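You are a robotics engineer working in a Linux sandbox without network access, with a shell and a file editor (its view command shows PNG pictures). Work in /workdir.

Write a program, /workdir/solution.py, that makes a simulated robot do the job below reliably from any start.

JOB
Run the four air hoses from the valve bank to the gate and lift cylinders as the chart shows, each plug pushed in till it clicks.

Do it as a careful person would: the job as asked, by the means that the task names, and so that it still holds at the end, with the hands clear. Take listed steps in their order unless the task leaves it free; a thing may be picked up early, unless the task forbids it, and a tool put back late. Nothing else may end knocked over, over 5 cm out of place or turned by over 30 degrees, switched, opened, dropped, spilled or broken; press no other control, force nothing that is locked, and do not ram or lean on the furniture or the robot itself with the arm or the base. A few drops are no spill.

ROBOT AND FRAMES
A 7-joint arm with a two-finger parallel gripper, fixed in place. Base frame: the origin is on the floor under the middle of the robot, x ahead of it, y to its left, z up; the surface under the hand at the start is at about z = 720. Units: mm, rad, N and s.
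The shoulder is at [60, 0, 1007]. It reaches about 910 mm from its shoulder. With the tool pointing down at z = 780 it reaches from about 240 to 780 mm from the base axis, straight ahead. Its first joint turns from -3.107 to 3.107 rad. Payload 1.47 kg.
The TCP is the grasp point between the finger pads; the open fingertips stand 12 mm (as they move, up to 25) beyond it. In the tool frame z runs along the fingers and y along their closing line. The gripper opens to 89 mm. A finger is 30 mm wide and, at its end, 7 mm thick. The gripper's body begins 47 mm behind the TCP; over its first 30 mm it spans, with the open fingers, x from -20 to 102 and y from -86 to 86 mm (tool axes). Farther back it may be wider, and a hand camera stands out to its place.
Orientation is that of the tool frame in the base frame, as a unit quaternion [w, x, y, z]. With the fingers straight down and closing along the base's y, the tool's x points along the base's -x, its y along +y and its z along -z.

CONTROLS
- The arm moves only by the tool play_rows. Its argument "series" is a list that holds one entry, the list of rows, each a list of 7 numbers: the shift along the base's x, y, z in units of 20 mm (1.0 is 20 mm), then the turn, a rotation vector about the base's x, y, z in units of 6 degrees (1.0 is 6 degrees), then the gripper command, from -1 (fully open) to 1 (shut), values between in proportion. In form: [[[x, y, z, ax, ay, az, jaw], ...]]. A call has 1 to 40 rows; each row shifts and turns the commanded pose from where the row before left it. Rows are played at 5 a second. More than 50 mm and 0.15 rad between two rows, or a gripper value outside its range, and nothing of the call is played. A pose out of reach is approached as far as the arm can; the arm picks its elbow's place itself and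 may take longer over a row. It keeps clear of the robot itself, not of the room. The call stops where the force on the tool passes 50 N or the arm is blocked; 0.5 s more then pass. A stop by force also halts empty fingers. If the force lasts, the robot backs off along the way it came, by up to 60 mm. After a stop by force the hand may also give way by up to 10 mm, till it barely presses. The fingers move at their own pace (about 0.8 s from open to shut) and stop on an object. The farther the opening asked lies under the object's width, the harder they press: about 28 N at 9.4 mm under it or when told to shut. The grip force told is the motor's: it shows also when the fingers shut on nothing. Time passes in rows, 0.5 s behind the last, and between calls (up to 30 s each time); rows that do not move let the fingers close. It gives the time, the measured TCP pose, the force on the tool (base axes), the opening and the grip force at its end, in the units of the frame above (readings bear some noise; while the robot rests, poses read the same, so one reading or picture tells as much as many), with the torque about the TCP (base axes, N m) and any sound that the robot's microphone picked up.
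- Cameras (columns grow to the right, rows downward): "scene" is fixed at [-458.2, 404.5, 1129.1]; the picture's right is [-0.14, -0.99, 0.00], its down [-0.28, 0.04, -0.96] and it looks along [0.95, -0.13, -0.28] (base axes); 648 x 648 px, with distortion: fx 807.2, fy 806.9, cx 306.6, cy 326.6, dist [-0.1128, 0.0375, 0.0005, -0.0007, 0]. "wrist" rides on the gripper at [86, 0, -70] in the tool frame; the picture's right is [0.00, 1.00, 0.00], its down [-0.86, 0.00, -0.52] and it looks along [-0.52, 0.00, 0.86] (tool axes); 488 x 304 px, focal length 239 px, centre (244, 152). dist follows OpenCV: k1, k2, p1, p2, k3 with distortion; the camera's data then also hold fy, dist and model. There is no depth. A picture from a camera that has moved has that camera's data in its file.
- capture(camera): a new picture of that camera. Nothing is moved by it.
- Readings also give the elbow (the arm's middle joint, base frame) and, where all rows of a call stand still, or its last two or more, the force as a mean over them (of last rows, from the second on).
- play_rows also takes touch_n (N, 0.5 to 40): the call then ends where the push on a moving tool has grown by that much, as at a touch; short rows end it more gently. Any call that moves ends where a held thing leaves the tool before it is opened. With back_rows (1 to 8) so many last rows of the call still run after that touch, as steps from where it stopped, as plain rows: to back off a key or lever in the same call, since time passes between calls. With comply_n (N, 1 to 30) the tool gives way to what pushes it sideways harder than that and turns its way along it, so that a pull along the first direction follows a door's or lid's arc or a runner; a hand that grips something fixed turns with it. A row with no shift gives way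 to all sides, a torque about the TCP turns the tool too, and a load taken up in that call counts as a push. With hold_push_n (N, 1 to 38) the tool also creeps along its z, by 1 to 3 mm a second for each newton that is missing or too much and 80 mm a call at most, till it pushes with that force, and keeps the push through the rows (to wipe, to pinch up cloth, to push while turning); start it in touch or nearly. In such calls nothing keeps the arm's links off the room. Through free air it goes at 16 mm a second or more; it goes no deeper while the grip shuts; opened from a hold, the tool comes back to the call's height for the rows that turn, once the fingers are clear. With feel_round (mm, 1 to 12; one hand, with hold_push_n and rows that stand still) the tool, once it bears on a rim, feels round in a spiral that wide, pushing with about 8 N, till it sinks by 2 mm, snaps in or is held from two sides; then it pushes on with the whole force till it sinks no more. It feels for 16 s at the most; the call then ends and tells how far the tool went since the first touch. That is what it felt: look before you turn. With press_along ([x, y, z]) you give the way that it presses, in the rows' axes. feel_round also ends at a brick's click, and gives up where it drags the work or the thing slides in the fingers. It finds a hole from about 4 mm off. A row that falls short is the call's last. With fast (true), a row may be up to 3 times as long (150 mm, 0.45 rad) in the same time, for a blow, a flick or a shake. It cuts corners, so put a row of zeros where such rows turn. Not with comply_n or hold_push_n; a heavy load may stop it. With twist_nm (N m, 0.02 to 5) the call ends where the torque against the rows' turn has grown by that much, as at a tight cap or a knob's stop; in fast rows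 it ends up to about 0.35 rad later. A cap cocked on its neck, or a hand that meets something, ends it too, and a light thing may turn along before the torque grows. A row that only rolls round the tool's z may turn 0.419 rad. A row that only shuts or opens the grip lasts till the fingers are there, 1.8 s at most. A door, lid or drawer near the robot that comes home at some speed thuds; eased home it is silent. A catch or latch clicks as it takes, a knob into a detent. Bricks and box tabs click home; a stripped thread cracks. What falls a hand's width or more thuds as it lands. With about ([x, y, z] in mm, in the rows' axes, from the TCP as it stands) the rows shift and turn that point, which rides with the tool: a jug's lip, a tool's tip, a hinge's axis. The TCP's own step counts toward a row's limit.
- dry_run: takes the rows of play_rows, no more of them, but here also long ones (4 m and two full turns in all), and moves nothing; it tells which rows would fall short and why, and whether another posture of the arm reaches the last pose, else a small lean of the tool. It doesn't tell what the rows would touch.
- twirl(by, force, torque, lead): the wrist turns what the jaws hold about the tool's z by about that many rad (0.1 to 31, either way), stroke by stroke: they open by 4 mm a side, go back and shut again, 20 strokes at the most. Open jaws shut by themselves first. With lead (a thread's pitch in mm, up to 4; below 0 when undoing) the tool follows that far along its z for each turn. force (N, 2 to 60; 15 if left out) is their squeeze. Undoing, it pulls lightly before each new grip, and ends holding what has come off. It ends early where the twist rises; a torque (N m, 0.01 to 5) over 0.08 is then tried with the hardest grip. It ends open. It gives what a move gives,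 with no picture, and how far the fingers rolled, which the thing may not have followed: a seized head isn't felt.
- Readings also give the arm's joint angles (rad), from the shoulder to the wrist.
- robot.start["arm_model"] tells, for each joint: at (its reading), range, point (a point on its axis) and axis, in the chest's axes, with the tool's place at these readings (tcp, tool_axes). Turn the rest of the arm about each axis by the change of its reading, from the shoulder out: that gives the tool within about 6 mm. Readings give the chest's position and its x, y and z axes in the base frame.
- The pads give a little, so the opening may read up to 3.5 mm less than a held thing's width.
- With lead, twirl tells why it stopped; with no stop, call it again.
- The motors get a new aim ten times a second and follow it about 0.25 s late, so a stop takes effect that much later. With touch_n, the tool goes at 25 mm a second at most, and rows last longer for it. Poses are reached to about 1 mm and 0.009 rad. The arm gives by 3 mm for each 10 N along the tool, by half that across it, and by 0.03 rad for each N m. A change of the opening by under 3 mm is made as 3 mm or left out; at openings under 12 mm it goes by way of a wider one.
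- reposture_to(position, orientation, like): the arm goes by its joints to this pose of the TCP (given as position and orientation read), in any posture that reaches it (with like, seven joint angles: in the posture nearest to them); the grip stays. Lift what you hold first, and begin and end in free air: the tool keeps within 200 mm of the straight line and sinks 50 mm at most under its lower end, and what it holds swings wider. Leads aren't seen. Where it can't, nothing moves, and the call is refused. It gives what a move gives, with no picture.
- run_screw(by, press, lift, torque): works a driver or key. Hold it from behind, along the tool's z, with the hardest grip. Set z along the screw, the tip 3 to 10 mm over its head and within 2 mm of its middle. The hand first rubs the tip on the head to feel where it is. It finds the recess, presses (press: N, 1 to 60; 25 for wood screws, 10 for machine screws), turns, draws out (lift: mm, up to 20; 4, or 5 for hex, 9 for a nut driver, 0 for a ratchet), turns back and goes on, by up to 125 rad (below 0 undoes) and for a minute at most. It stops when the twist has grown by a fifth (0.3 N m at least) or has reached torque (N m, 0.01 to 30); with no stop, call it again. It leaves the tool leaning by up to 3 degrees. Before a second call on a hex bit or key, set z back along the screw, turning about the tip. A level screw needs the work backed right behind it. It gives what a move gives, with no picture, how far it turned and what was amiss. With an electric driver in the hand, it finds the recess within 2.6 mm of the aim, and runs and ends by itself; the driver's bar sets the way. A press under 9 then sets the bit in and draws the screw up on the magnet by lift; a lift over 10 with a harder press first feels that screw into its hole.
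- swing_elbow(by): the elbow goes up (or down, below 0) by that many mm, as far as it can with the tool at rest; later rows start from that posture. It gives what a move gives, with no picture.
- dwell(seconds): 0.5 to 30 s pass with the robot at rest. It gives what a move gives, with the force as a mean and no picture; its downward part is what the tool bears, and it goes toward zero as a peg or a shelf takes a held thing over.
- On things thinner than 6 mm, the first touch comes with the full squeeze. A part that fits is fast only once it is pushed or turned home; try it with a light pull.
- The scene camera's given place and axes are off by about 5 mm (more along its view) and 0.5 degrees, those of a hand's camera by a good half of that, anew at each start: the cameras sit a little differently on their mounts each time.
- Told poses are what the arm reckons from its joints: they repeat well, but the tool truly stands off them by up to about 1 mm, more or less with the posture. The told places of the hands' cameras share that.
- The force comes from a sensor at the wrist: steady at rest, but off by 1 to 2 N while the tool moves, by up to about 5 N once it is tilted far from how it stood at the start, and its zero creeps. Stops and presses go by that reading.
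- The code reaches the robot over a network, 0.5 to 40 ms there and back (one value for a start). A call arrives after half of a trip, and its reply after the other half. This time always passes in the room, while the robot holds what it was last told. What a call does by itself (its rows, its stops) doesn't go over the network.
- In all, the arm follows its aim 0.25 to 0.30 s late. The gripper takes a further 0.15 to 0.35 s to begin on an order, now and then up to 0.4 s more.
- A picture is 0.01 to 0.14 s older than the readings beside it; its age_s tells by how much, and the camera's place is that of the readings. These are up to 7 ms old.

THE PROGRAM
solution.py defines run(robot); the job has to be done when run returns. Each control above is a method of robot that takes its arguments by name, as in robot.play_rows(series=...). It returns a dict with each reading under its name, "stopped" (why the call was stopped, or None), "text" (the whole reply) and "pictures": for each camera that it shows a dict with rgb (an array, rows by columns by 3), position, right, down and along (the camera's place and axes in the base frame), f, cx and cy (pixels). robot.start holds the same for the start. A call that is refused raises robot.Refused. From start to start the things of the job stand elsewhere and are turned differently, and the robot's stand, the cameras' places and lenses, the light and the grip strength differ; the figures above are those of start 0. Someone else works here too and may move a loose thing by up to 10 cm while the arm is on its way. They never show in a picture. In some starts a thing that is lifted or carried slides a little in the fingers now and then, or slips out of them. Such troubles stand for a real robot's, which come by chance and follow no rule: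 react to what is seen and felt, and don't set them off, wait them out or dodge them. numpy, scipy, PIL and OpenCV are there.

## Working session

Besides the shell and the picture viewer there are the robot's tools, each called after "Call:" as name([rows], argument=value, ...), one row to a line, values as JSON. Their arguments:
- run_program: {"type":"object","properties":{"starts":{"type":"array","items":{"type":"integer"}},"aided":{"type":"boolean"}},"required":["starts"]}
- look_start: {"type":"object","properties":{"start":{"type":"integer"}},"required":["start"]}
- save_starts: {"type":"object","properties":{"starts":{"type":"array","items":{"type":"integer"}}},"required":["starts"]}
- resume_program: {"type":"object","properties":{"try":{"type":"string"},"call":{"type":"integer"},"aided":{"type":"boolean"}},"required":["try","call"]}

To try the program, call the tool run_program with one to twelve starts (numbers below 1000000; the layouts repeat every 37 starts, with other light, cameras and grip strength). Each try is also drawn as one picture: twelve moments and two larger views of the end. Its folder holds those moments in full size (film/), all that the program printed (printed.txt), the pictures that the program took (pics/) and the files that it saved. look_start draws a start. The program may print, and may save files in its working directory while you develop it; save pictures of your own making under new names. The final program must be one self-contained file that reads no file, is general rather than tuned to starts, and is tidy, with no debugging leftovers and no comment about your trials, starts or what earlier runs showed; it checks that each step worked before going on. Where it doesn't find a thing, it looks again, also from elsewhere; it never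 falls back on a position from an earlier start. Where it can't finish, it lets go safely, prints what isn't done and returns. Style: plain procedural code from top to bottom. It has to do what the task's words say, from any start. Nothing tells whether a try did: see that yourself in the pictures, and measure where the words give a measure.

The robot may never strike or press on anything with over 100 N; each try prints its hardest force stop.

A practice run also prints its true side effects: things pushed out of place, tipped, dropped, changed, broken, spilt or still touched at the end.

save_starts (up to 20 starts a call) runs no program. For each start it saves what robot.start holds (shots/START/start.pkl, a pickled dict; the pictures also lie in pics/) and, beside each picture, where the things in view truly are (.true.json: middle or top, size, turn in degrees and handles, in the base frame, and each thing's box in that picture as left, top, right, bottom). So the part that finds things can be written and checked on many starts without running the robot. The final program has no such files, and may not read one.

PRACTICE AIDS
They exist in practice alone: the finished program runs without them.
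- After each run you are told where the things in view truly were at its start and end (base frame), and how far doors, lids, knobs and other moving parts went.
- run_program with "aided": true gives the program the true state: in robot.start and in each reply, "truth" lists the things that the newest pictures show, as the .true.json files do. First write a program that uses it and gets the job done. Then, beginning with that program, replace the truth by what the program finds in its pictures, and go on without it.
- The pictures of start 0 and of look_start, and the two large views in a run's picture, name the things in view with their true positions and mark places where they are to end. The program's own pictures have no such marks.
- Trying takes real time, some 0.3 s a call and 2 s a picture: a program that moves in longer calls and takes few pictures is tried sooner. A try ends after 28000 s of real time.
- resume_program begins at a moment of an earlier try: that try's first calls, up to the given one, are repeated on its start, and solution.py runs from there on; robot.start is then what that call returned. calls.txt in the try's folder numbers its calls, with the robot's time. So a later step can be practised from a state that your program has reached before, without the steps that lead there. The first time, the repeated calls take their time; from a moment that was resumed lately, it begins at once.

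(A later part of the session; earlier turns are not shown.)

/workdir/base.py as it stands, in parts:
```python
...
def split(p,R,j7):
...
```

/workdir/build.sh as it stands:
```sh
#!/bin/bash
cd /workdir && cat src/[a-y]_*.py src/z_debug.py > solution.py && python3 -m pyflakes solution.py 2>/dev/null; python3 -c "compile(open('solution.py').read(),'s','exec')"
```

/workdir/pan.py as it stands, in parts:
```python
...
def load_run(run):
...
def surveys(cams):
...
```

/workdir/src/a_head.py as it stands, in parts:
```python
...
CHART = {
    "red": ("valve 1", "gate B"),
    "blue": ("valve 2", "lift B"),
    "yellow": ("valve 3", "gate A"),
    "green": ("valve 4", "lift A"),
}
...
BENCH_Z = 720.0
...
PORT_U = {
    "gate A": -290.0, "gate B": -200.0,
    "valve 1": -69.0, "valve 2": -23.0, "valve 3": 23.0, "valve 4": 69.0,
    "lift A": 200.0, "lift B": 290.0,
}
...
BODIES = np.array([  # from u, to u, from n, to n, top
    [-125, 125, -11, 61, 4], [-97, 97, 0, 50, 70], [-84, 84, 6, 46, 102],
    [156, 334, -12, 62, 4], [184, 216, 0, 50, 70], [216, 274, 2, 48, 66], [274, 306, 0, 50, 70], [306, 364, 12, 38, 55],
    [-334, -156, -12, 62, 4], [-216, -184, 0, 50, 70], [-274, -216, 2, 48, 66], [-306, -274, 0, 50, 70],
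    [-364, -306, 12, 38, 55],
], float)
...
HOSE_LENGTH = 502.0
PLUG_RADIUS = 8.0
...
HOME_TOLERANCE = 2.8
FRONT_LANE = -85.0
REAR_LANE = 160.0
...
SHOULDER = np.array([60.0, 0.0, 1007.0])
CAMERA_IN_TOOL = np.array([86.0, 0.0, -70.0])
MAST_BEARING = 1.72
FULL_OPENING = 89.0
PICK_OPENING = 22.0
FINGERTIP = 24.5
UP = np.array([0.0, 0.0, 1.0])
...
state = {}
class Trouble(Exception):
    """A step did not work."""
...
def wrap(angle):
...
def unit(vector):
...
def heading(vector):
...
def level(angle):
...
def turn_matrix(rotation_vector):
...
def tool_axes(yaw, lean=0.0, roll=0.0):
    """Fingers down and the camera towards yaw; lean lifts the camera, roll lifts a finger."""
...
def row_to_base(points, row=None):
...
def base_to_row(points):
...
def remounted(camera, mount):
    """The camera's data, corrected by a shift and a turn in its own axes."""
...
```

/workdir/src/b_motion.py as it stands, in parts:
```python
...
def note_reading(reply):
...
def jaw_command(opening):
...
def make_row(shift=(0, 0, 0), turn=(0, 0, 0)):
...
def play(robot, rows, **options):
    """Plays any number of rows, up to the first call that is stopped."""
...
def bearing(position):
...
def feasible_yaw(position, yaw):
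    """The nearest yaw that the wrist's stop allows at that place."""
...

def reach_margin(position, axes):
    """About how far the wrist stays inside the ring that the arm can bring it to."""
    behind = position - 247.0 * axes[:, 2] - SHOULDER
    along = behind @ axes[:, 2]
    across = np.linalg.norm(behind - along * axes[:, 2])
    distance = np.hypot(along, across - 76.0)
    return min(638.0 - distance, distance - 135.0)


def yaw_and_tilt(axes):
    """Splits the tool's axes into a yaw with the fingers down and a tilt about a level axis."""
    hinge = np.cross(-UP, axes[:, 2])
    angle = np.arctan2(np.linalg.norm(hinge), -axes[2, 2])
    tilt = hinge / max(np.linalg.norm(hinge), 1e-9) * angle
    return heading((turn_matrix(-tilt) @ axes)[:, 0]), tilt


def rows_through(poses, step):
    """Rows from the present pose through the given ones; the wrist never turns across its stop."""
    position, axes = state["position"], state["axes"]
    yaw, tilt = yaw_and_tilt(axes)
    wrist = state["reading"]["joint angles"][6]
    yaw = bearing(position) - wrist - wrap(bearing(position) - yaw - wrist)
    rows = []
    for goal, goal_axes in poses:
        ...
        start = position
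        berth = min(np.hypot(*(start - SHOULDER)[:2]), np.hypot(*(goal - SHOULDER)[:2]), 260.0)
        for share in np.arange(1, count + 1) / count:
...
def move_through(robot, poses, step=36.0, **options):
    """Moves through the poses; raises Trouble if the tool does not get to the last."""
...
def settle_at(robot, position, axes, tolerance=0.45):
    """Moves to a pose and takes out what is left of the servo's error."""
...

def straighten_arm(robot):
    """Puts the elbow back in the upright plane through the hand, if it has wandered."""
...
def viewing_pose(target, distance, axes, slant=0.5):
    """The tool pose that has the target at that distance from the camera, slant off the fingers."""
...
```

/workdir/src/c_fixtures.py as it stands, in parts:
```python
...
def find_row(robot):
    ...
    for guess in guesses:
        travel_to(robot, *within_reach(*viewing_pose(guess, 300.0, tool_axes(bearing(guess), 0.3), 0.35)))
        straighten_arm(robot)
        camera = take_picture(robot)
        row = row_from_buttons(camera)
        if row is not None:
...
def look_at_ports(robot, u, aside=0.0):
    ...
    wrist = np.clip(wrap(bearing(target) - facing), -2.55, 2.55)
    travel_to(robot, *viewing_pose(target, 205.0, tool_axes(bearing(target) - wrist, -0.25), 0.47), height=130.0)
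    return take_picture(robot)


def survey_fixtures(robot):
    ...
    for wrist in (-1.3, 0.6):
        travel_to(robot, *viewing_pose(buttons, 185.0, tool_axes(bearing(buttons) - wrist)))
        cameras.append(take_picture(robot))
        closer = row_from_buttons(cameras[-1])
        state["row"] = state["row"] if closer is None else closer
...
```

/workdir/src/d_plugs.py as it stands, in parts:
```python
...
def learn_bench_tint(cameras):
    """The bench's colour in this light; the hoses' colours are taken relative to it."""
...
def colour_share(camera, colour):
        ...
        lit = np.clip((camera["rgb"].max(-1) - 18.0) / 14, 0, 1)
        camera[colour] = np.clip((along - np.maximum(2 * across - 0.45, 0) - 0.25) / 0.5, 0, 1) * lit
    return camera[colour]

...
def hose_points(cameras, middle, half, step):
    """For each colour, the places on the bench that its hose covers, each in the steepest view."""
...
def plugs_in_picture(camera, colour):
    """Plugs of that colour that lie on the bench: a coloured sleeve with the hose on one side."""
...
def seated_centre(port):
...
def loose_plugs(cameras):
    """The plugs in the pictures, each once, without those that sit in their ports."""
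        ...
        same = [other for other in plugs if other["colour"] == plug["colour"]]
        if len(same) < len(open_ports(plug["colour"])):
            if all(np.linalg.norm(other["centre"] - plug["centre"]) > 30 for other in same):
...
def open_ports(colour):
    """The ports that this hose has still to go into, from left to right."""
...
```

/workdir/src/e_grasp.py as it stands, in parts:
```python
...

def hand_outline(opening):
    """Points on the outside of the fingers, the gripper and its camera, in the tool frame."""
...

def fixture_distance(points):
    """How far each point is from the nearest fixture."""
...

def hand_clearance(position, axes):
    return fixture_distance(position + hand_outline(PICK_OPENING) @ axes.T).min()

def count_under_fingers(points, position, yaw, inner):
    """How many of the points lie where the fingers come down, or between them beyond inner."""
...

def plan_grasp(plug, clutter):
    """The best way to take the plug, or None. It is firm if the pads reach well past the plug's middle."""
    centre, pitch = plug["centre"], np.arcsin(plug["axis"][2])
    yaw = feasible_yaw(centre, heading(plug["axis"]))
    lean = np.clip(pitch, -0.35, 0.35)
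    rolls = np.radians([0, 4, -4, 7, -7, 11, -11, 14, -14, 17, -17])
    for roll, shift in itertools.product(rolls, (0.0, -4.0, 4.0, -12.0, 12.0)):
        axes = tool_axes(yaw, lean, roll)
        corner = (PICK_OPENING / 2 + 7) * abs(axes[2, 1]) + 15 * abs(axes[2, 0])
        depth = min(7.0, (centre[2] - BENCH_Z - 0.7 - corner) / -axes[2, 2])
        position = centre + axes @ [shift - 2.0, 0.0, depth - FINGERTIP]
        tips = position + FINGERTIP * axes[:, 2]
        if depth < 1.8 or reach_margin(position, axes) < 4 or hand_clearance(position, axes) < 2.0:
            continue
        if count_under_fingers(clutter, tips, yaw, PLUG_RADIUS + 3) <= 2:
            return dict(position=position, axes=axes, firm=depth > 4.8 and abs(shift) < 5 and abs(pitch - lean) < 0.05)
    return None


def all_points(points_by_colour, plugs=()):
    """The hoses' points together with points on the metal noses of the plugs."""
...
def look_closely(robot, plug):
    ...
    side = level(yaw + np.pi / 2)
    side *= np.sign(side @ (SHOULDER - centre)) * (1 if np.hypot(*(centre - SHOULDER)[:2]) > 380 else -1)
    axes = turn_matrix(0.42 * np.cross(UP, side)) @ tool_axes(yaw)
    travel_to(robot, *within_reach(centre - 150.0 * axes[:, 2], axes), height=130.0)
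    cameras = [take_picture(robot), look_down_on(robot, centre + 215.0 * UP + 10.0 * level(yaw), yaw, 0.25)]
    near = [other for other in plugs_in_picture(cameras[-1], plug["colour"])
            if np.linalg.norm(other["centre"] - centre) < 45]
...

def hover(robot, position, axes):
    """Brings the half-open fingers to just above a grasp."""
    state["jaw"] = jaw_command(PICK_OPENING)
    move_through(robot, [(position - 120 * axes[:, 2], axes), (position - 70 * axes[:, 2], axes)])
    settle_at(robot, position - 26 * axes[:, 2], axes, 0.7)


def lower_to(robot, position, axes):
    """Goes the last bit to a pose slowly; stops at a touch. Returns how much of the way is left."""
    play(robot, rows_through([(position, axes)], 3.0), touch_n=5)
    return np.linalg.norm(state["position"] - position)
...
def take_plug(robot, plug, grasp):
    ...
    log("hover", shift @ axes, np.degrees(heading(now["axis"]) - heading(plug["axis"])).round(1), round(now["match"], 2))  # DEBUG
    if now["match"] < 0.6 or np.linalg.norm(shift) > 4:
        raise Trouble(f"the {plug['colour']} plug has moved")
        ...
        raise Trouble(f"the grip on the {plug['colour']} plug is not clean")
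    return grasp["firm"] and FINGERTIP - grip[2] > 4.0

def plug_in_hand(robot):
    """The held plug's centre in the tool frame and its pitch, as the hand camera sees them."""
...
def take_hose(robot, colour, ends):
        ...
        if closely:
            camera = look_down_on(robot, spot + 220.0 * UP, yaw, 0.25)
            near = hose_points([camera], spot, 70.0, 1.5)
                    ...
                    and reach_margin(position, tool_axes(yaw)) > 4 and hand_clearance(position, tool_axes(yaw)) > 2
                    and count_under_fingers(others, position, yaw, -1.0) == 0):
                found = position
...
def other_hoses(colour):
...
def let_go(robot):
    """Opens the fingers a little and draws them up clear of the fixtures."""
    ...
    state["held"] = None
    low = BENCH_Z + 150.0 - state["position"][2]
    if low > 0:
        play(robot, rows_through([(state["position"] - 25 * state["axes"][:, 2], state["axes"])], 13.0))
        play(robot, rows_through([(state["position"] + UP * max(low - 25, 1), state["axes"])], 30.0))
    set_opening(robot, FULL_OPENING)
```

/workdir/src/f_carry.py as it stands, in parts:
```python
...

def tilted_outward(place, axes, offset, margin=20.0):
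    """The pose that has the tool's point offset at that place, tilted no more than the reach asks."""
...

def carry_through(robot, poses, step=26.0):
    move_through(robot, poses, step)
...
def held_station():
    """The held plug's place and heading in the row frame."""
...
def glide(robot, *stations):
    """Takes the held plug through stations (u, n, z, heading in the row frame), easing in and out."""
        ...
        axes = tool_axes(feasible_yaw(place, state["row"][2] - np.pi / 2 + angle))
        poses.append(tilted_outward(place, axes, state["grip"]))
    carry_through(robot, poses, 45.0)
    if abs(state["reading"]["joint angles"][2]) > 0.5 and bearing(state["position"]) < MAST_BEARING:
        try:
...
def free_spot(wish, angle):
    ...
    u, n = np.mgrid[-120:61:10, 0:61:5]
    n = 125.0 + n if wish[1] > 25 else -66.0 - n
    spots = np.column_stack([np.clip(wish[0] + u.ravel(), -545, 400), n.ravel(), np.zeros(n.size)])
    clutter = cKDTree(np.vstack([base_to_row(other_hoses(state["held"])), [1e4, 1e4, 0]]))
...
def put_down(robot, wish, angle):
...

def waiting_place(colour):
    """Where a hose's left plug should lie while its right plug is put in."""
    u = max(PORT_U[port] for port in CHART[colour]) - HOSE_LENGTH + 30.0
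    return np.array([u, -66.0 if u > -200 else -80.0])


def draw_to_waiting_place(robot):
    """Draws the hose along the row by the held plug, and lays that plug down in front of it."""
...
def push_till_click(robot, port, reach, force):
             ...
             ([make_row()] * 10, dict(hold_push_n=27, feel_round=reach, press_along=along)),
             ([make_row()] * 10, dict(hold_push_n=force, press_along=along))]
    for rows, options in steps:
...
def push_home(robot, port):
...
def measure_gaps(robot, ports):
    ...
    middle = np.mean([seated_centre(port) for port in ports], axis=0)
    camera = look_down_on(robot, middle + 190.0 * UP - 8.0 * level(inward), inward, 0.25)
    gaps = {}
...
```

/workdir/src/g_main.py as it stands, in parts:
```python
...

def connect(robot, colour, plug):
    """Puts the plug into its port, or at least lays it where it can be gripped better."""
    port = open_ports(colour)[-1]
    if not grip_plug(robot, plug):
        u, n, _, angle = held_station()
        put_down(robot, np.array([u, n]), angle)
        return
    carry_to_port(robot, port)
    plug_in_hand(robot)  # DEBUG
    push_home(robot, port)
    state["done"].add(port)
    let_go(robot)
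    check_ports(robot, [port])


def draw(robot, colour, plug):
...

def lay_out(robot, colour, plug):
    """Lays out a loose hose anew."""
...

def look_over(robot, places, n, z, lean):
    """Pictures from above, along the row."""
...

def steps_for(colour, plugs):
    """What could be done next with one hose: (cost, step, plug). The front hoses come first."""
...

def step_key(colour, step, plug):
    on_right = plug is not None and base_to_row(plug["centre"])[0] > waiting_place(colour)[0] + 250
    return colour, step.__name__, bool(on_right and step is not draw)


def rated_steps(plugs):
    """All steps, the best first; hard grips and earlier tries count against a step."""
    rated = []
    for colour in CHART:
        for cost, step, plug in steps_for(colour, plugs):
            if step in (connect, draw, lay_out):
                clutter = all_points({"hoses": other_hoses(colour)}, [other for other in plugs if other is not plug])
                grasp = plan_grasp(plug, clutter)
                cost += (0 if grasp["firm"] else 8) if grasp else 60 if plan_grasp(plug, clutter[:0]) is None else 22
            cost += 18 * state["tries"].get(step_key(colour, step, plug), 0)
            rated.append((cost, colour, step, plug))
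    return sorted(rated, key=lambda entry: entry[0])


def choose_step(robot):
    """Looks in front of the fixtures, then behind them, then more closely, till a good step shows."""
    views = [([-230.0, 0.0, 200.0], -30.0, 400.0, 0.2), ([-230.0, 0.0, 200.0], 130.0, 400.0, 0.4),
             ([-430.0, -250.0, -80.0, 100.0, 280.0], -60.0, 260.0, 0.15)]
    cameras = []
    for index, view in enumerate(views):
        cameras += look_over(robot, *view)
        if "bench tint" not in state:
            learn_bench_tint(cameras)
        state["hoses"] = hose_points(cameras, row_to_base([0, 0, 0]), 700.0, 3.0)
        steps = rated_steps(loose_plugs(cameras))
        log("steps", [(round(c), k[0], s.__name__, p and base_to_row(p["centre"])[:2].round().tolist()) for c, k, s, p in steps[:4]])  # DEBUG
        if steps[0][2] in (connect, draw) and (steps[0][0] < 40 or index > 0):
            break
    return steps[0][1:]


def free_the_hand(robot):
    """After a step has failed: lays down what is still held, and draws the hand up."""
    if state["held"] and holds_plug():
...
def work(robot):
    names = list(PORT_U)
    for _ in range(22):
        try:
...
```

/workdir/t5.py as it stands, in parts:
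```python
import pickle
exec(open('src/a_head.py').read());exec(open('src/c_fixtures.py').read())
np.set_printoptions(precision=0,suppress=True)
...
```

```bash
cd /workdir && cat > ed.py <<'E'
def sub(f,a,b):
    f='/workdir/src/'+f;s=open(f).read();assert s.count(a)==1,(f,a,s.count(a));open(f,'w').write(s.replace(a,b))
def fun(f,name,new):
    """replace top-level function (up to next top-level def/comment) by new text"""
    import re
    f='/workdir/src/'+f;s=open(f).read();i=s.index(f'def {name}(');m=re.search(r'\n\n\n(?=def |# -|$)|\n\n$',s[i:])
    j=i+m.end() if m else len(s)
    open(f,'w').write(s[:i]+(new.strip('\n')+'\n\n\n' if new else '')+s[j:])
E
python3 - <<'E'
exec(open('/workdir/ed.py').read())
B='b_motion.py'
fun(B,'reach_margin','''
def reach_margin(position, axes):
    """About how far the pose is from stretching the arm, folding it, or leaning it back onto the mast."""
    flange = position - 247.0 * axes[:, 2] - SHOULDER
    wrist = flange - 76.0 * unit(flange - (flange @ axes[:, 2]) * axes[:, 2])
    distance = np.linalg.norm(wrist)
    fold = np.arccos(np.clip((UPPER_ARM ** 2 + distance ** 2 - FOREARM ** 2) / (2 * UPPER_ARM * distance), -1, 1))
    lean = np.arctan2(wrist @ level(bearing(position)), wrist[2]) - fold
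    return min(638.0 - distance, distance - 135.0, 200.0 * (lean + 0.35))


def within_reach(pivot, position, axes, margin=15.0):
    """The pose, tilted about the pivot towards or away from the shoulder no more than the reach asks."""
    hinge = np.cross(level(bearing(pivot)), UP)
    best = None
    for tilt in sorted(np.arange(-45, 73) * 0.02, key=abs):
        turn = turn_matrix(hinge * tilt)
        pose = pivot + turn @ (position - pivot), turn @ axes
        if best is None or reach_margin(*pose) > reach_margin(*best):
            best = pose
        if reach_margin(*best) > margin:
            break
    return best
''')
s=open('/workdir/src/'+B).read();i=s.index('def straighten_arm');open('/workdir/src/'+B,'w').write(s[:i]+'''def rise_to(robot, height):
    if state["position"][2] < BENCH_Z + height - 2:
        play(robot, rows_through([(np.array([*state["position"][:2], BENCH_Z + height]), state["axes"])], 30.0))


def posture_suits(position):
    """Whether the elbow is up, or, for a place near the robot's mast, swung away from the mast."""
    joints = state["reading"]["joint angles"]
    low, high = (0.25, 1.6) if bearing(position) > MAST_BEARING - 0.35 else (-0.8, 0.9)
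    return low < joints[2] < high and joints[1] > -0.9


def reset_posture(robot, position, axes):
    """Goes to a free place above the bench and takes a posture there that suits the given pose."""
    angle = min(bearing(position), MAST_BEARING - 0.2)
    way = SHOULDER * [1, 1, 0] + 520.0 * level(angle) + (BENCH_Z + 250.0) * UP
    yaw = feasible_yaw(way, yaw_and_tilt(axes)[0])
    play(robot, rows_through([(way, tool_axes(yaw))], 36.0))
    rise_to(robot, 200.0)
    swivel = 0.7 if bearing(position) > MAST_BEARING - 0.35 else 0.0
    like = [angle - 0.75 * swivel, 0.3, swivel, 1.6, -0.2 * swivel, 1.3, wrap(angle - yaw)]
    x, y, z, w = Rotation.from_matrix(tool_axes(yaw)).as_quat()
    try:
        note_reading(robot.reposture_to(position=[float(v) for v in way], orientation=[float(v) for v in (w, x, y, z)],
                                        like=[float(v) for v in like]))
    except robot.Refused as refusal:
        print(refusal)
    log("   reset", np.round(like, 1), np.round(state["reading"]["joint angles"], 1))  # DEBUG


def travel_to(robot, position, axes):
    """Takes the empty hand to a pose above the fixtures, or as near to it as it gets."""
    rise_to(robot, 130.0)
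    for attempt in range(2):
        if attempt or not posture_suits(position):
            reset_posture(robot, position, axes)
        poses = [(position, axes)]
        if position[2] < BENCH_Z + 125.0:
            poses.insert(0, (np.array([*position[:2], BENCH_Z + 140.0]), axes))
        play(robot, rows_through(poses, 36.0))
        if np.linalg.norm(state["position"] - position) < 25:
            break
        log("   short", base_to_row(position) if "row" in state else position, np.linalg.norm(state["position"] - position).round(), np.round(state["reading"]["joint angles"], 1), state["reading"]["stopped"])  # DEBUG


def hand_outline(opening):
    """Points on the outside of the fingers, the gripper and its camera, in the tool frame."""
    points = [(x, y, -56.0) for x in range(35, 110, 10) for y in (-18, 0, 18)]
    for z in np.arange(FINGERTIP, -80, -3.75):
        wide = opening / 2 + np.interp(-z, [-18, -17, 12, 22, 32, 42], [7, 13.5, 13.5, 23, 35, 51])
        deep = np.interp(-z, [40, 47, 55], [15, 22, 32])
        points += [(x * deep, y * wide, z) for x in (-1, 0, 1) for y in (-1, -0.5, 0, 0.5, 1)]
    return np.array(points)


def hand_clearance(position, axes, opening=PICK_OPENING):
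    """How far the hand in that pose is from the nearest fixture."""
    u, n, z = base_to_row(position + hand_outline(opening) @ axes.T).T[..., None]
    left, right, front, back, top = BODIES.T
    gaps = np.maximum([np.maximum(left - u, u - right), np.maximum(front - n, n - back), z - top], 0)
    return np.linalg.norm(gaps, axis=0).min()


def take_picture(robot):
    raw = robot.capture(camera="wrist")["pictures"]["wrist"]
    return remounted(raw, state["mount"])


def look_at(robot, target, distance, axes, slant):
    """A picture with the target at that distance from the camera, slant off the fingers' direction."""
    sight = np.array([-np.sin(slant), 0.0, np.cos(slant)])
    position, axes = within_reach(target, target - axes @ (CAMERA_IN_TOOL + distance * sight), axes)
    while "row" in state and hand_clearance(position, axes, FULL_OPENING) < 12:
        position = position + 5 * UP
    travel_to(robot, position, axes)
    return take_picture(robot)


def look_down_on(robot, target, height, yaw, lean=0.25):
    return look_at(robot, target, height, tool_axes(yaw, lean), lean)


''')
sub(B,'''np.hypot(*(goal - SHOULDER)[:2]), 260.0)''','''np.hypot(*(goal - SHOULDER)[:2]), 380.0)''')
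sub('a_head.py','MAST_BEARING =','UPPER_ARM = 298.0\nFOREARM = 351.0\nMAST_BEARING =')
C='c_fixtures.py'
sub(C,'''        travel_to(robot, *within_reach(*viewing_pose(guess, 300.0, tool_axes(bearing(guess), 0.3), 0.35)))
        straighten_arm(robot)
        camera = take_picture(robot)
''','''        camera = look_at(robot, guess, 300.0, tool_axes(bearing(guess), 0.3), 0.35)
''')
sub(C,'''    travel_to(robot, *viewing_pose(target, 205.0, tool_axes(bearing(target) - wrist, -0.25), 0.47), height=130.0)
    return take_picture(robot)
''','''    return look_at(robot, target, 205.0, tool_axes(bearing(target) - wrist, -0.25), 0.47)
''')
sub(C,'''        travel_to(robot, *viewing_pose(buttons, 185.0, tool_axes(bearing(buttons) - wrist)))
        cameras.append(take_picture(robot))
''','''        cameras.append(look_at(robot, buttons, 185.0, tool_axes(bearing(buttons) - wrist), 0.5))
''')
D='d_plugs.py'
sub(D,'''        camera[colour] = np.clip((along - np.maximum(2 * across - 0.45, 0) - 0.25) / 0.5, 0, 1) * lit
''','''        strength = along - np.maximum(2 * across - 0.45, 0)
        fullest = np.clip(ndimage.maximum_filter(ndimage.gaussian_filter(strength * lit, 1.5), 21), 0.55, 1)
        camera[colour] = np.clip(2 * strength / fullest - 0.5, 0, 1) * lit
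''')
G='e_grasp.py'
for n in('hand_outline','fixture_distance','hand_clearance'): fun(G,n,'')
fun(G,'count_under_fingers','''
def count_under_fingers(points, position, yaw, inner, margin):
    """How many of the points lie where the fingers come down, or between them beyond inner."""
    x, y, _ = np.abs((points - position) @ tool_axes(yaw)).T
    return int(np.sum((x < 15 + margin) & (y > inner) & (y < PICK_OPENING / 2 + 7 + margin)))
''')
fun(G,'plan_grasp','''
def plan_grasp(plug, clutter):
    """The best way to take the plug, or None. It is firm if the pads hold the plug's middle well."""
    centre, pitch = plug["centre"], np.arcsin(plug["axis"][2])
    yaw = feasible_yaw(centre, heading(plug["axis"]))
    lean = np.clip(pitch, -0.35, 0.35)
    rolls = np.radians([0, 4, -4, 7, -7, 11, -11, 14, -14, 17, -17])
    ways = [(0.0, 1.5), (-4.0, 1.5), (-8.0, 1.5), (0.0, -2.5), (-7.0, -2.5), (4.0, -1.0), (-14.0, -2.5), (12.0, -2.5)]
    for (shift, margin), roll in itertools.product(ways, rolls):
        axes = tool_axes(yaw, lean, roll)
        corner = (PICK_OPENING / 2 + 7) * abs(axes[2, 1]) + 15 * abs(axes[2, 0])
        depth = min(7.0, (centre[2] - BENCH_Z - 0.7 - corner) / -axes[2, 2])
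        position = centre + axes @ [shift - 2.0, 0.0, depth - FINGERTIP]
        tips = position + FINGERTIP * axes[:, 2]
        if (depth > 1.8 and count_under_fingers(clutter, tips, yaw, PLUG_RADIUS + 3, margin) <= 2
                and reach_margin(position, axes) > 4 and hand_clearance(position, axes) > 2.0):
            return dict(position=position, axes=axes, firm=depth > 3.5 and abs(shift) < 10 and abs(pitch - lean) < 0.05)
    return None
''')
sub(G,'''    side *= np.sign(side @ (SHOULDER - centre)) * (1 if np.hypot(*(centre - SHOULDER)[:2]) > 380 else -1)
    axes = turn_matrix(0.42 * np.cross(UP, side)) @ tool_axes(yaw)
    travel_to(robot, *within_reach(centre - 150.0 * axes[:, 2], axes), height=130.0)
    cameras = [take_picture(robot), look_down_on(robot, centre + 215.0 * UP + 10.0 * level(yaw), yaw, 0.25)]
''','''    nearer = np.hypot(*(centre - SHOULDER)[:2]) > 560 or base_to_row(centre)[1] > 25
    side *= np.sign(side @ (SHOULDER - centre) if nearer else side @ level(state["row"][2]))
    cameras = [look_at(robot, centre, 235.0, turn_matrix(0.42 * np.cross(UP, side)) @ tool_axes(yaw), 0.37),
               look_at(robot, centre, 215.0, tool_axes(yaw, 0.25), 0.3)]
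''')
fun(G,'hover','''
def hover(robot, position, axes):
    """Brings the half-open fingers to just above a grasp."""
    state["jaw"] = jaw_command(PICK_OPENING)
    rise = max(BENCH_Z + 125.0 - position[2], 60.0)
    travel_to(robot, position - rise * axes[:, 2], axes)
    if lower_to(robot, position - 26 * axes[:, 2], axes, 5.0) > 6:
        raise Trouble("something is in the way of the hand")
    settle_at(robot, position - 26 * axes[:, 2], axes, 0.7)
''')
sub(G,'def lower_to(robot, position, axes):','def lower_to(robot, position, axes, step=3.0):')
sub(G,'rows_through([(position, axes)], 3.0), touch_n=5)','rows_through([(position, axes)], step), touch_n=5)')
sub(G,'now["match"] < 0.6 or','now["match"] < 0.45 or')
sub(G,'FINGERTIP - grip[2] > 4.0','FINGERTIP - grip[2] > 2.8')
sub(G,'look_down_on(robot, spot + 220.0 * UP, yaw, 0.25)','look_down_on(robot, spot, 220.0, yaw)')
sub(G,'count_under_fingers(others, position, yaw, -1.0)','count_under_fingers(others, position, yaw, -1.0, 1.5)')
sub(G,'''    low = BENCH_Z + 150.0 - state["position"][2]
    if low > 0:
        play(robot, rows_through([(state["position"] - 25 * state["axes"][:, 2], state["axes"])], 13.0))
        play(robot, rows_through([(state["position"] + UP * max(low - 25, 1), state["axes"])], 30.0))
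''','''    if state["position"][2] < BENCH_Z + 110.0:
        play(robot, rows_through([(state["position"] - 40 * state["axes"][:, 2], state["axes"])], 14.0))
    rise_to(robot, 130.0)
''')
F='f_carry.py'
fun(F,'tilted_outward','')
fun(F,'carry_through','''
def carry_through(robot, poses, step):
    """Moves what is held through the poses, going on once if the arm halts on the way."""
    try:
        move_through(robot, poses, step)
    except Trouble:
        if "robot's body" not in str(state["reading"]["stopped"]):
            raise
        nearest = np.argmin([np.linalg.norm(position - state["position"]) for position, _ in poses])
        move_through(robot, poses[nearest:], 10.0)
    if state["reading"]["width"] < 2.5:
        raise Trouble(f"the {state['held']} hose slipped out")
''')
sub(F,'tilted_outward(place, axes, state["grip"])','within_reach(place, place - axes @ state["grip"], axes)')
sub(F,'''> 0.5 and bearing(state["position"]) < MAST_BEARING:''','''> 0.9 and bearing(state["position"]) < MAST_BEARING - 0.35:''')
sub(F,'''    n = 125.0 + n if wish[1] > 25 else -66.0 - n
''','''    n = 125.0 + n if wish[1] > 25 else np.where(wish[0] + u < -420, -45.0, -66.0) - n
''')
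fun(F,'waiting_place','''
def waiting_place(colour):
    """Where a hose's left plug should lie while its right plug is put in."""
    u = max(max(PORT_U[port] for port in CHART[colour]) - HOSE_LENGTH + 5.0, -540.0)
    return np.array([u, np.interp(u, [-440, -420, -280, -220], [-45, -85, -85, -66])])
''')
fun(F,'draw_to_waiting_place','''
def draw_to_waiting_place(robot, further=0.0):
    """Draws the hose along the row by the held plug, and lays that plug down in front of it."""
    u, n, z, _ = held_station()
    wish = waiting_place(state["held"])
    if n < 25:
        put_down(robot, np.minimum(wish, [u - further, 0.0]), np.pi)
    else:
        glide(robot, [wish[0] + 70, REAR_LANE, max(z, 90.0), np.pi], [wish[0] + 50, 120.0, 150.0, np.pi + 0.1],
              [wish[0] + 40, -30.0, 140.0, np.pi + 0.35])
        put_down(robot, wish, np.pi + 0.3)
''')
sub(F,'''             ([make_row()] * 10, dict(hold_push_n=force, press_along=along))]''','''             ([make_row(0.9 * inward)] * 36, dict(touch_n=force))]''')
sub(F,'look_down_on(robot, middle + 190.0 * UP - 8.0 * level(inward), inward, 0.25)','look_down_on(robot, middle - 8.0 * level(inward), 190.0, inward)')
sub('a_head.py','FRONT_LANE = -85.0','FRONT_LANE = -95.0')
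M='g_main.py'
fun(M,'connect','''
def connect(robot, colour, plug):
    """Puts the plug into its port, or at least lays it where it can be gripped better."""
    port = open_ports(colour)[-1]
    if not grip_plug(robot, plug):
        u, n, _, angle = held_station()
        put_down(robot, np.array([u, n]), angle)
        return
    carry_to_port(robot, port)
    plug_in_hand(robot)  # DEBUG
    push_home(robot, port)
    state["done"].add(port)
    let_go(robot)
    check_ports(robot, [port])
''')
sub(M,'''def lay_out(''','''def draw_further(robot, colour, plug):
    """Draws a loose hose on by its left plug, so that its right plug comes to lie elsewhere."""
    grip_plug(robot, plug)
    draw_to_waiting_place(robot, 50.0)


def lay_out(''')
fun(M,'look_over','''
def look_over(robot, places, n, height, lean):
    """Pictures from above, along the row."""
    places = places[::-1] if base_to_row(state["position"])[0] > 0 else places
    return [look_down_on(robot, row_to_base([u, n, 0.0]), height, state["row"][2], lean) for u in places]
''')
fun(M,'steps_for','''
def steps_for(colour, own):
    """What could be done next with a hose whose loose plugs are own, from left to right: (cost, step, plug)."""
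    if len(open_ports(colour)) == 1:
        return [(0, connect, plug) for plug in own] + [(45, start_over, None)]
    rank = {"blue": 5, "green": 15}.get(colour, 100)
    steps = [(rank + 35, lay_out, plug) for plug in own] + [(rank + 60, pull_clear, plug) for plug in own or [None]]
    if len(own) == 2:
        (u, n, _), (_, other_n, _) = base_to_row([plug["centre"] for plug in own])
        drawn = (colour, "draw", False) in state["tries"]
        if n < -10 and (drawn or n > -135) and u < waiting_place(colour)[0] + 70:
            steps.append((min(rank, 60), connect, own[1]))
            if other_n < -10 and u > -380:
                steps.append((rank + 14, draw_further, own[0]))
        else:
            steps.append((rank + n / 10 if rank > 50 else rank / 10, draw, own[0]))
            if n < -10 and drawn:
                steps.append((rank + 8, connect, own[1]))
    return steps
''')
fun(M,'step_key','''
def step_key(colour, step, plug):
    """What tries are counted by: the hose, the step and the end of the hose."""
    right_end = plug is not None and base_to_row(plug["centre"])[0] > waiting_place(colour)[0] + 250
    return colour, step.__name__, bool(right_end and step is not draw and len(open_ports(colour)) == 2)
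''')
fun(M,'rated_steps','''
def rated_steps(plugs):
    """All steps, the best first; a plug that is hard to grip and earlier tries count against a step."""
    rated = []
    for colour in filter(open_ports, CHART):
        own = sorted((plug for plug in plugs if plug["colour"] == colour), key=lambda plug: base_to_row(plug["centre"])[0])
        for cost, step, plug in steps_for(colour, own):
            if step not in (start_over, pull_clear):
                clutter = all_points({"hoses": other_hoses(colour)}, [other for other in plugs if other is not plug])
                if plan_grasp(plug, clutter) is None:
                    cost += 10 if plan_grasp(plug, clutter[:0]) else 70
            cost += 20 * state["tries"].get(step_key(colour, step, plug), 0)
            rated.append((cost, colour, step, plug))
    return sorted(rated, key=lambda entry: entry[0])
''')
fun(M,'choose_step','''
def choose_step(robot):
    """Looks in front of the fixtures, then behind them, then more closely, till a step is clear."""
    views = [([-230.0, 0.0, 200.0], -30.0, 400.0, 0.2), ([-230.0, 0.0, 200.0], 130.0, 400.0, 0.4),
             ([-430.0, -250.0, -80.0, 100.0, 280.0], -50.0, 260.0, 0.15)]
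    cameras = []
    for index, view in enumerate(views):
        cameras += look_over(robot, *view)
        if "bench tint" not in state:
            learn_bench_tint(cameras)
        state["hoses"] = hose_points(cameras, row_to_base([0, 0, 0]), 700.0, 3.0)
        plugs = loose_plugs(cameras)
        steps = rated_steps(plugs)
        log("steps", [(round(c), k[0], s.__name__, p and base_to_row(p["centre"])[:2].round().tolist()) for c, k, s, p in steps[:4]])  # DEBUG
        cost, colour, step, plug = steps[0]
        if sum(other["colour"] == colour for other in plugs) == len(open_ports(colour)) and (cost < 35 or index > 0):
            break
    return colour, step, plug
''')
sub(M,'range(22)','range(26)')
E
./build.sh; cat t10.py | head -30
```

```text
exec(open('dev.py').read())
import time
fs=sorted(glob.glob('runs/00[89]_start*/survey.pkl'),key=lambda f:int(f.split('start')[1].split('/')[0]))
for f in fs:
    s=int(f.split('start')[1].split('/')[0])
    cams,st=pickle.load(open(f,'rb'));state.clear();state.update(st);state['done']=set()
    learn_bench_tint(cams);t=time.time()
    P=loose_plugs(cams);T=truth(s)
    allp=[p for c in cams for col in CHART for p in plugs_in_picture(c,col)]
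    false=[(p['colour'],base_to_row(p['centre']).round(),round(p['quality'],2)) for p in allp if min([np.linalg.norm(p['centre']-q['centre']) for q in P if q['colour']==p['colour']])>20]
    o=f'{s} {state["bench tint"]} {len(P)} {time.time()-t:.1f}s '
    for c,p,d in T:
        q=min([q for q in P if q['colour']==c],key=lambda q:np.linalg.norm(q['centre']-p))
        o+=f"{c[0]}({np.linalg.norm((q['centre']-p)[:2]):.0f},{np.degrees(wrap(heading(q['axis'])-heading(d))):.0f},{q['quality']:.1f}) "
    print(o,false)
    if s in(3,17):
        ims=[np.dstack([colour_share(c,'blue'),colour_share(c,'green')+colour_share(c,'yellow'),colour_share(c,'red')+colour_share(c,'yellow')]).clip(0,1)*255 for c in cams]
        cv2.imwrite(f'v/sh{s}.png',np.vstack([np.hstack(ims[3:][::-1]),np.hstack(ims[:3])]))
```

```bash
cd /workdir && python3 t10.py | cut -c1-330; cat > t14.py <<'E'
import sys;runs=sys.argv[1:];sys.argv=['x']
exec(open('pan.py').read().split("if __name__")[0])
for run in runs:
    cams=load_run(run);o=''
    for g in surveys(cams):
        state['done']=g[0]['st']['done']
        P=loose_plugs(g);al=[p for c in g for col in CHART for p in plugs_in_picture(c,col)]
        seated=[seated_centre(p) for p in state['done']]
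        false=[(p['colour'],base_to_row(p['centre'])[:2].round().tolist(),round(p['quality'],2)) for p in al if min([np.linalg.norm(p['centre']-q['centre']) for q in P if q['colour']==p['colour']]+[1e3])>20 and min([np.linalg.norm((p['centre']-q)[:2]) for q in seated]+[1e3])>50]
        o+=f" {g[0]['name']}:{len(P)}/{8-len(state['done'])}({len(g)})"+(str(false) if false else '')
    print(run,o)
E
python3 t14.py runs/019_start{2,7,13,25}
```

```text
2 [ 0.05 -0.14] 8 1.3s r(2,2,1.8) r(1,-1,1.9) b(2,3,1.7) b(3,-2,1.6) y(2,1,1.7) y(2,2,1.4) g(2,0,1.5) g(1,0,1.6)  []
3 [ 0.08 -0.14] 8 1.2s r(1,-2,1.6) r(2,1,1.7) b(1,2,1.7) b(4,-3,1.4) y(1,-3,1.5) y(3,1,1.3) g(1,4,1.4) g(1,-1,1.5)  []
5 [ 0.08 -0.17] 8 1.2s r(1,0,1.7) r(4,0,1.6) b(1,0,1.5) b(1,0,1.4) y(1,-2,1.7) y(1,-0,1.6) g(0,2,1.5) g(3,0,1.5)  []
8 [ 0.06 -0.06] 8 1.2s r(3,2,1.7) r(2,-1,1.8) b(3,2,1.7) b(1,1,1.6) y(3,3,1.5) y(3,-5,1.6) g(1,4,1.6) g(1,2,1.6)  []
9 [ 0.08 -0.16] 8 1.2s r(0,3,1.7) r(2,3,1.8) b(3,-1,1.7) b(0,-1,1.4) y(1,1,1.8) y(2,2,1.5) g(1,4,1.6) g(1,-3,1.5)  [('blue', array([-314.,  -46.,    8.]), np.float64(0.27))]
13 [ 0.07 -0.13] 8 1.2s r(2,0,1.8) r(2,0,1.8) b(1,0,1.5) b(2,0,1.4) y(1,5,1.6) y(1,0,1.7) g(2,3,1.6) g(1,-2,1.6)  []
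14 [ 0.12 -0.19] 8 1.2s r(1,2,1.8) b(1,1,1.8) b(2,-4,1.9) y(2,3,1.8) y(2,3,1.7) g(1,5,1.6) g(1,-2,1.7)  []
17 [ 0.06 -0.14] 8 1.1s r(2,5,1.7) b(3,2,1.7) b(1,2,1.6) y(2,5,1.8) y(2,0,1.7) g(1,-0,1.7)  []
20 [ 0.06 -0.16] 8 1.2s r(3,-19,1.6) r(2,3,1.8) b(2,4,1.6) b(1,-1,1.4) y(3,4,1.8) y(2,1,1.7) g(2,-2,1.5) g(3,3,1.7)  [('red', array([-112.,   32.,    8.]), np.float64(0.46)), ('blue', array([  85., -160.,    8.]), np.float64(0.05))]
25 [ 0.1  -0.17] 8 1.3s r(1,3,1.6) r(1,5,1.7) b(2,2,1.2) b(2,2,1.4) y(0,2,1.8) y(1,-3,1.7) g(1,0,1.6) g(1,-5,1.5)  []
26 [ 0.11 -0.18] 8 1.3s r(2,-3,1.7) r(3,-3,1.8) b(2,-1,1.7) b(2,-4,1.4) y(3,-0,1.8) y(4,-0,1.6) g(4,0,1.5)  [('blue', array([  87., -153.,    8.]), np.float64(0.1))]
34 [ 0.07 -0.21] 8 1.3s r(3,-3,1.6) r(3,-3,1.6) b(2,-0,1.5) b(2,-2,1.8) y(1,-0,1.6) y(1,-0,1.6) g(3,0,1.6) g(3,-2,1.6)  []
runs/019_start2  15:4/8(3) 47:3/7(3) 74:3/7(3) 99:3/7(3) 130:2/6(3) 143:6/6(6)[('blue', [312.0, -70.0], np.float64(0.19))] 162:6/6(6)[('blue', [313.0, -70.0], np.float64(0.22))] 211:6/6(6)[('blue', [312.0, -69.0], np.float64(0.25))] 255:6/6(6)[('blue', [312.0, -70.0], np.float64(0.12))] 283:6/6(6) 327:6/6(6)[('blue', [312.0, -68.0], np.float64(0.27))] 373:6/6(6)[('blue', [312.0, -71.0], np.float64(0.05))] 411:1/5(3) 443:4/4(6) 475:4/4(6)[('blue', [310.0, -68.0], np.float64(0.23))] 510:4/4(6)[('blue', [312.0, -69.0], np.float64(0.31))] 549:2/3(3) 581:2/2(6)[('blue', [312.0, -69.0], np.float64(0.23))] 610:2/2(6)[('blue', [312.0, -69.0], np.float64(0.28))] 650:1/1(3)[('red', [-208.0, -163.0], np.float64(-0.04))] 687:0/0(3)
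runs/019_start7  15:4/8(3) 39:4/8(3) 68:3/7(3) 102:2/6(3) 133:1/5(3) 163:4/4(6)[('blue', [315.0, -70.0], np.float64(0.31))] 193:4/4(6)[('blue', [315.0, -70.0], np.float64(0.32))] 222:4/4(6)[('blue', [182.0, -167.0], np.float64(-0.4))] 248:4/4(6)[('blue', [315.0, -70.0], np.float64(0.33))] 275:4/4(6)[('blue', [314.0, -70.0], np.float64(0.24))] 299:4/4(6)[('blue', [314.0, -70.0], np.float64(0.27)), ('blue', [182.0, -167.0], np.float64(-0.33))] 331:4/4(6) 362:4/4(6) 408:4/4(6) 453:4/4(6)[('blue', [314.0, -70.0], np.float64(0.31))] 488:4/4(6)[('blue', [314.0, -70.0], np.float64(0.29))] 514:4/4(6) 562:4/4(6)[('blue', [314.0, -70.0], np.float64(0.24))] 583:4/4(6)[('blue', [182.0, -167.0], np.float64(-0.42))] 614:4/4(6) 646:4/4(6) 680:4/4(6) 700:2/4(3)
runs/019_start13  20:2/8(1) 38:4/8(2) 68:3/7(3) 98:1/6(1) 103:1/6(1) 131:1/5(2) 162:0/4(2) 168:4/4(3)[('blue', [31.0, -154.0], np.float64(0.42))] 200:3/4(2)[('blue', [32.0, -155.0], np.float64(0.51)), ('blue', [313.0, -69.0], np.float64(0.21))] 231:0/4(1) 238:3/4(1)[('blue', [178.0, -164.0], np.float64(-0.36))] 265:1/3(1) 269:0/3(1) 303:2/2(4)[('blue', [30.0, -154.0], np.float64(0.33)), ('blue', [313.0, -69.0], np.float64(0.25))] 333:1/2(1) 341:1/2(2)[('blue', [30.0, -154.0], np.float64(0.3)), ('blue', [313.0, -68.0], np.float64(0.28))] 372:1/1(3)[('red', [-211.0, -162.0], np.float64(0.17))] 388:1/1(1) 392:0/1(1)[('red', [-210.0, -163.0], np.float64(0.23))] 426:0/0(3)
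runs/019_start25  14:4/8(3) 39:4/8(3) 70:3/7(3) 101:2/6(3) 132:1/5(3) 151:1/5(3) 168:1/5(3) 201:4/4(6) 234:4/4(6) 279:4/4(6)[('blue', [28.0, -152.0], np.float64(0.12)), ('blue', [312.0, -69.0], np.float64(0.31))] 316:4/4(6)[('blue', [313.0, -68.0], np.float64(0.42))] 340:4/4(6)[('blue', [29.0, -153.0], np.float64(0.24)), ('blue', [312.0, -68.0], np.float64(0.36))] 364:4/4(6)[('blue', [180.0, -165.0], np.float64(-0.26))] 399:4/4(6) 425:4/4(6)[('blue', [28.0, -152.0], np.float64(0.12)), ('blue', [312.0, -69.0], np.float64(0.24)), ('blue', [181.0, -165.0], np.float64(-0.26))] 471:4/4(6)[('blue', [312.0, -68.0], np.float64(0.31))] 506:4/4(6)[('blue', [312.0, -69.0], np.float64(0.26))] 544:4/4(6)[('blue', [312.0, -71.0], np.float64(0.07))] 578:4/4(5)[('blue', [182.0, -164.0], np.float64(-0.21)), ('blue', [313.0, -69.0], np.float64(0.35)), ('blue', [28.0, -152.0], np.float64(0.09))] 614:4/4(6) 655:4/4(6)[('blue', [29.0, -153.0], np.float64(0.26)), ('blue', [312.0, -70.0], np.float64(0.23))] 685:4/4(6) 734:2/4(3)[ WARN:0@2.792] global loadsave.cpp:1063 imwrite_ Unsupported depth image for selected encoder is fallbacked to CV_8U.
```

```bash
cd /workdir && python3 - <<'E'
exec(open('/workdir/ed.py').read())
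sub('d_plugs.py','''        if len(same) < len(open_ports(plug["colour"])):''','''        if len(same) < len(open_ports(plug["colour"])) and plug["quality"] > 0.6:''')
E
./build.sh; cat > sumr.sh <<'E'
#!/bin/bash
# summary of a run's logs
for d in runs/$1_*; do echo "## ${d#*start}: $(tail -1 $d/printed.txt | cut -c1-150) resets $(grep -c reset $d/log.txt)"; grep -h "===\|TROUBLE\|short\|heard [^s]" $d/log.txt | python3 -c "
import sys,re
o=[]
for l in sys.stdin:
    w=l.split()
    if w[0]=='===': o.append({'connect':'c','draw':'d','draw_further':'df'}.get(w[1],w[1])+w[2][0].upper()+w[4])
    elif w[0]=='TROUBLE': o.append('!'+re.sub(r'\bthe ','',' '.join(l.split('[')[0].split()[1:]))[:90]+'!')
    else: o.append('<'+' '.join(w)[:70]+'>')
print(' '.join(o))"; done
E
chmod +x sumr.sh; nproc
```

```text
2
```

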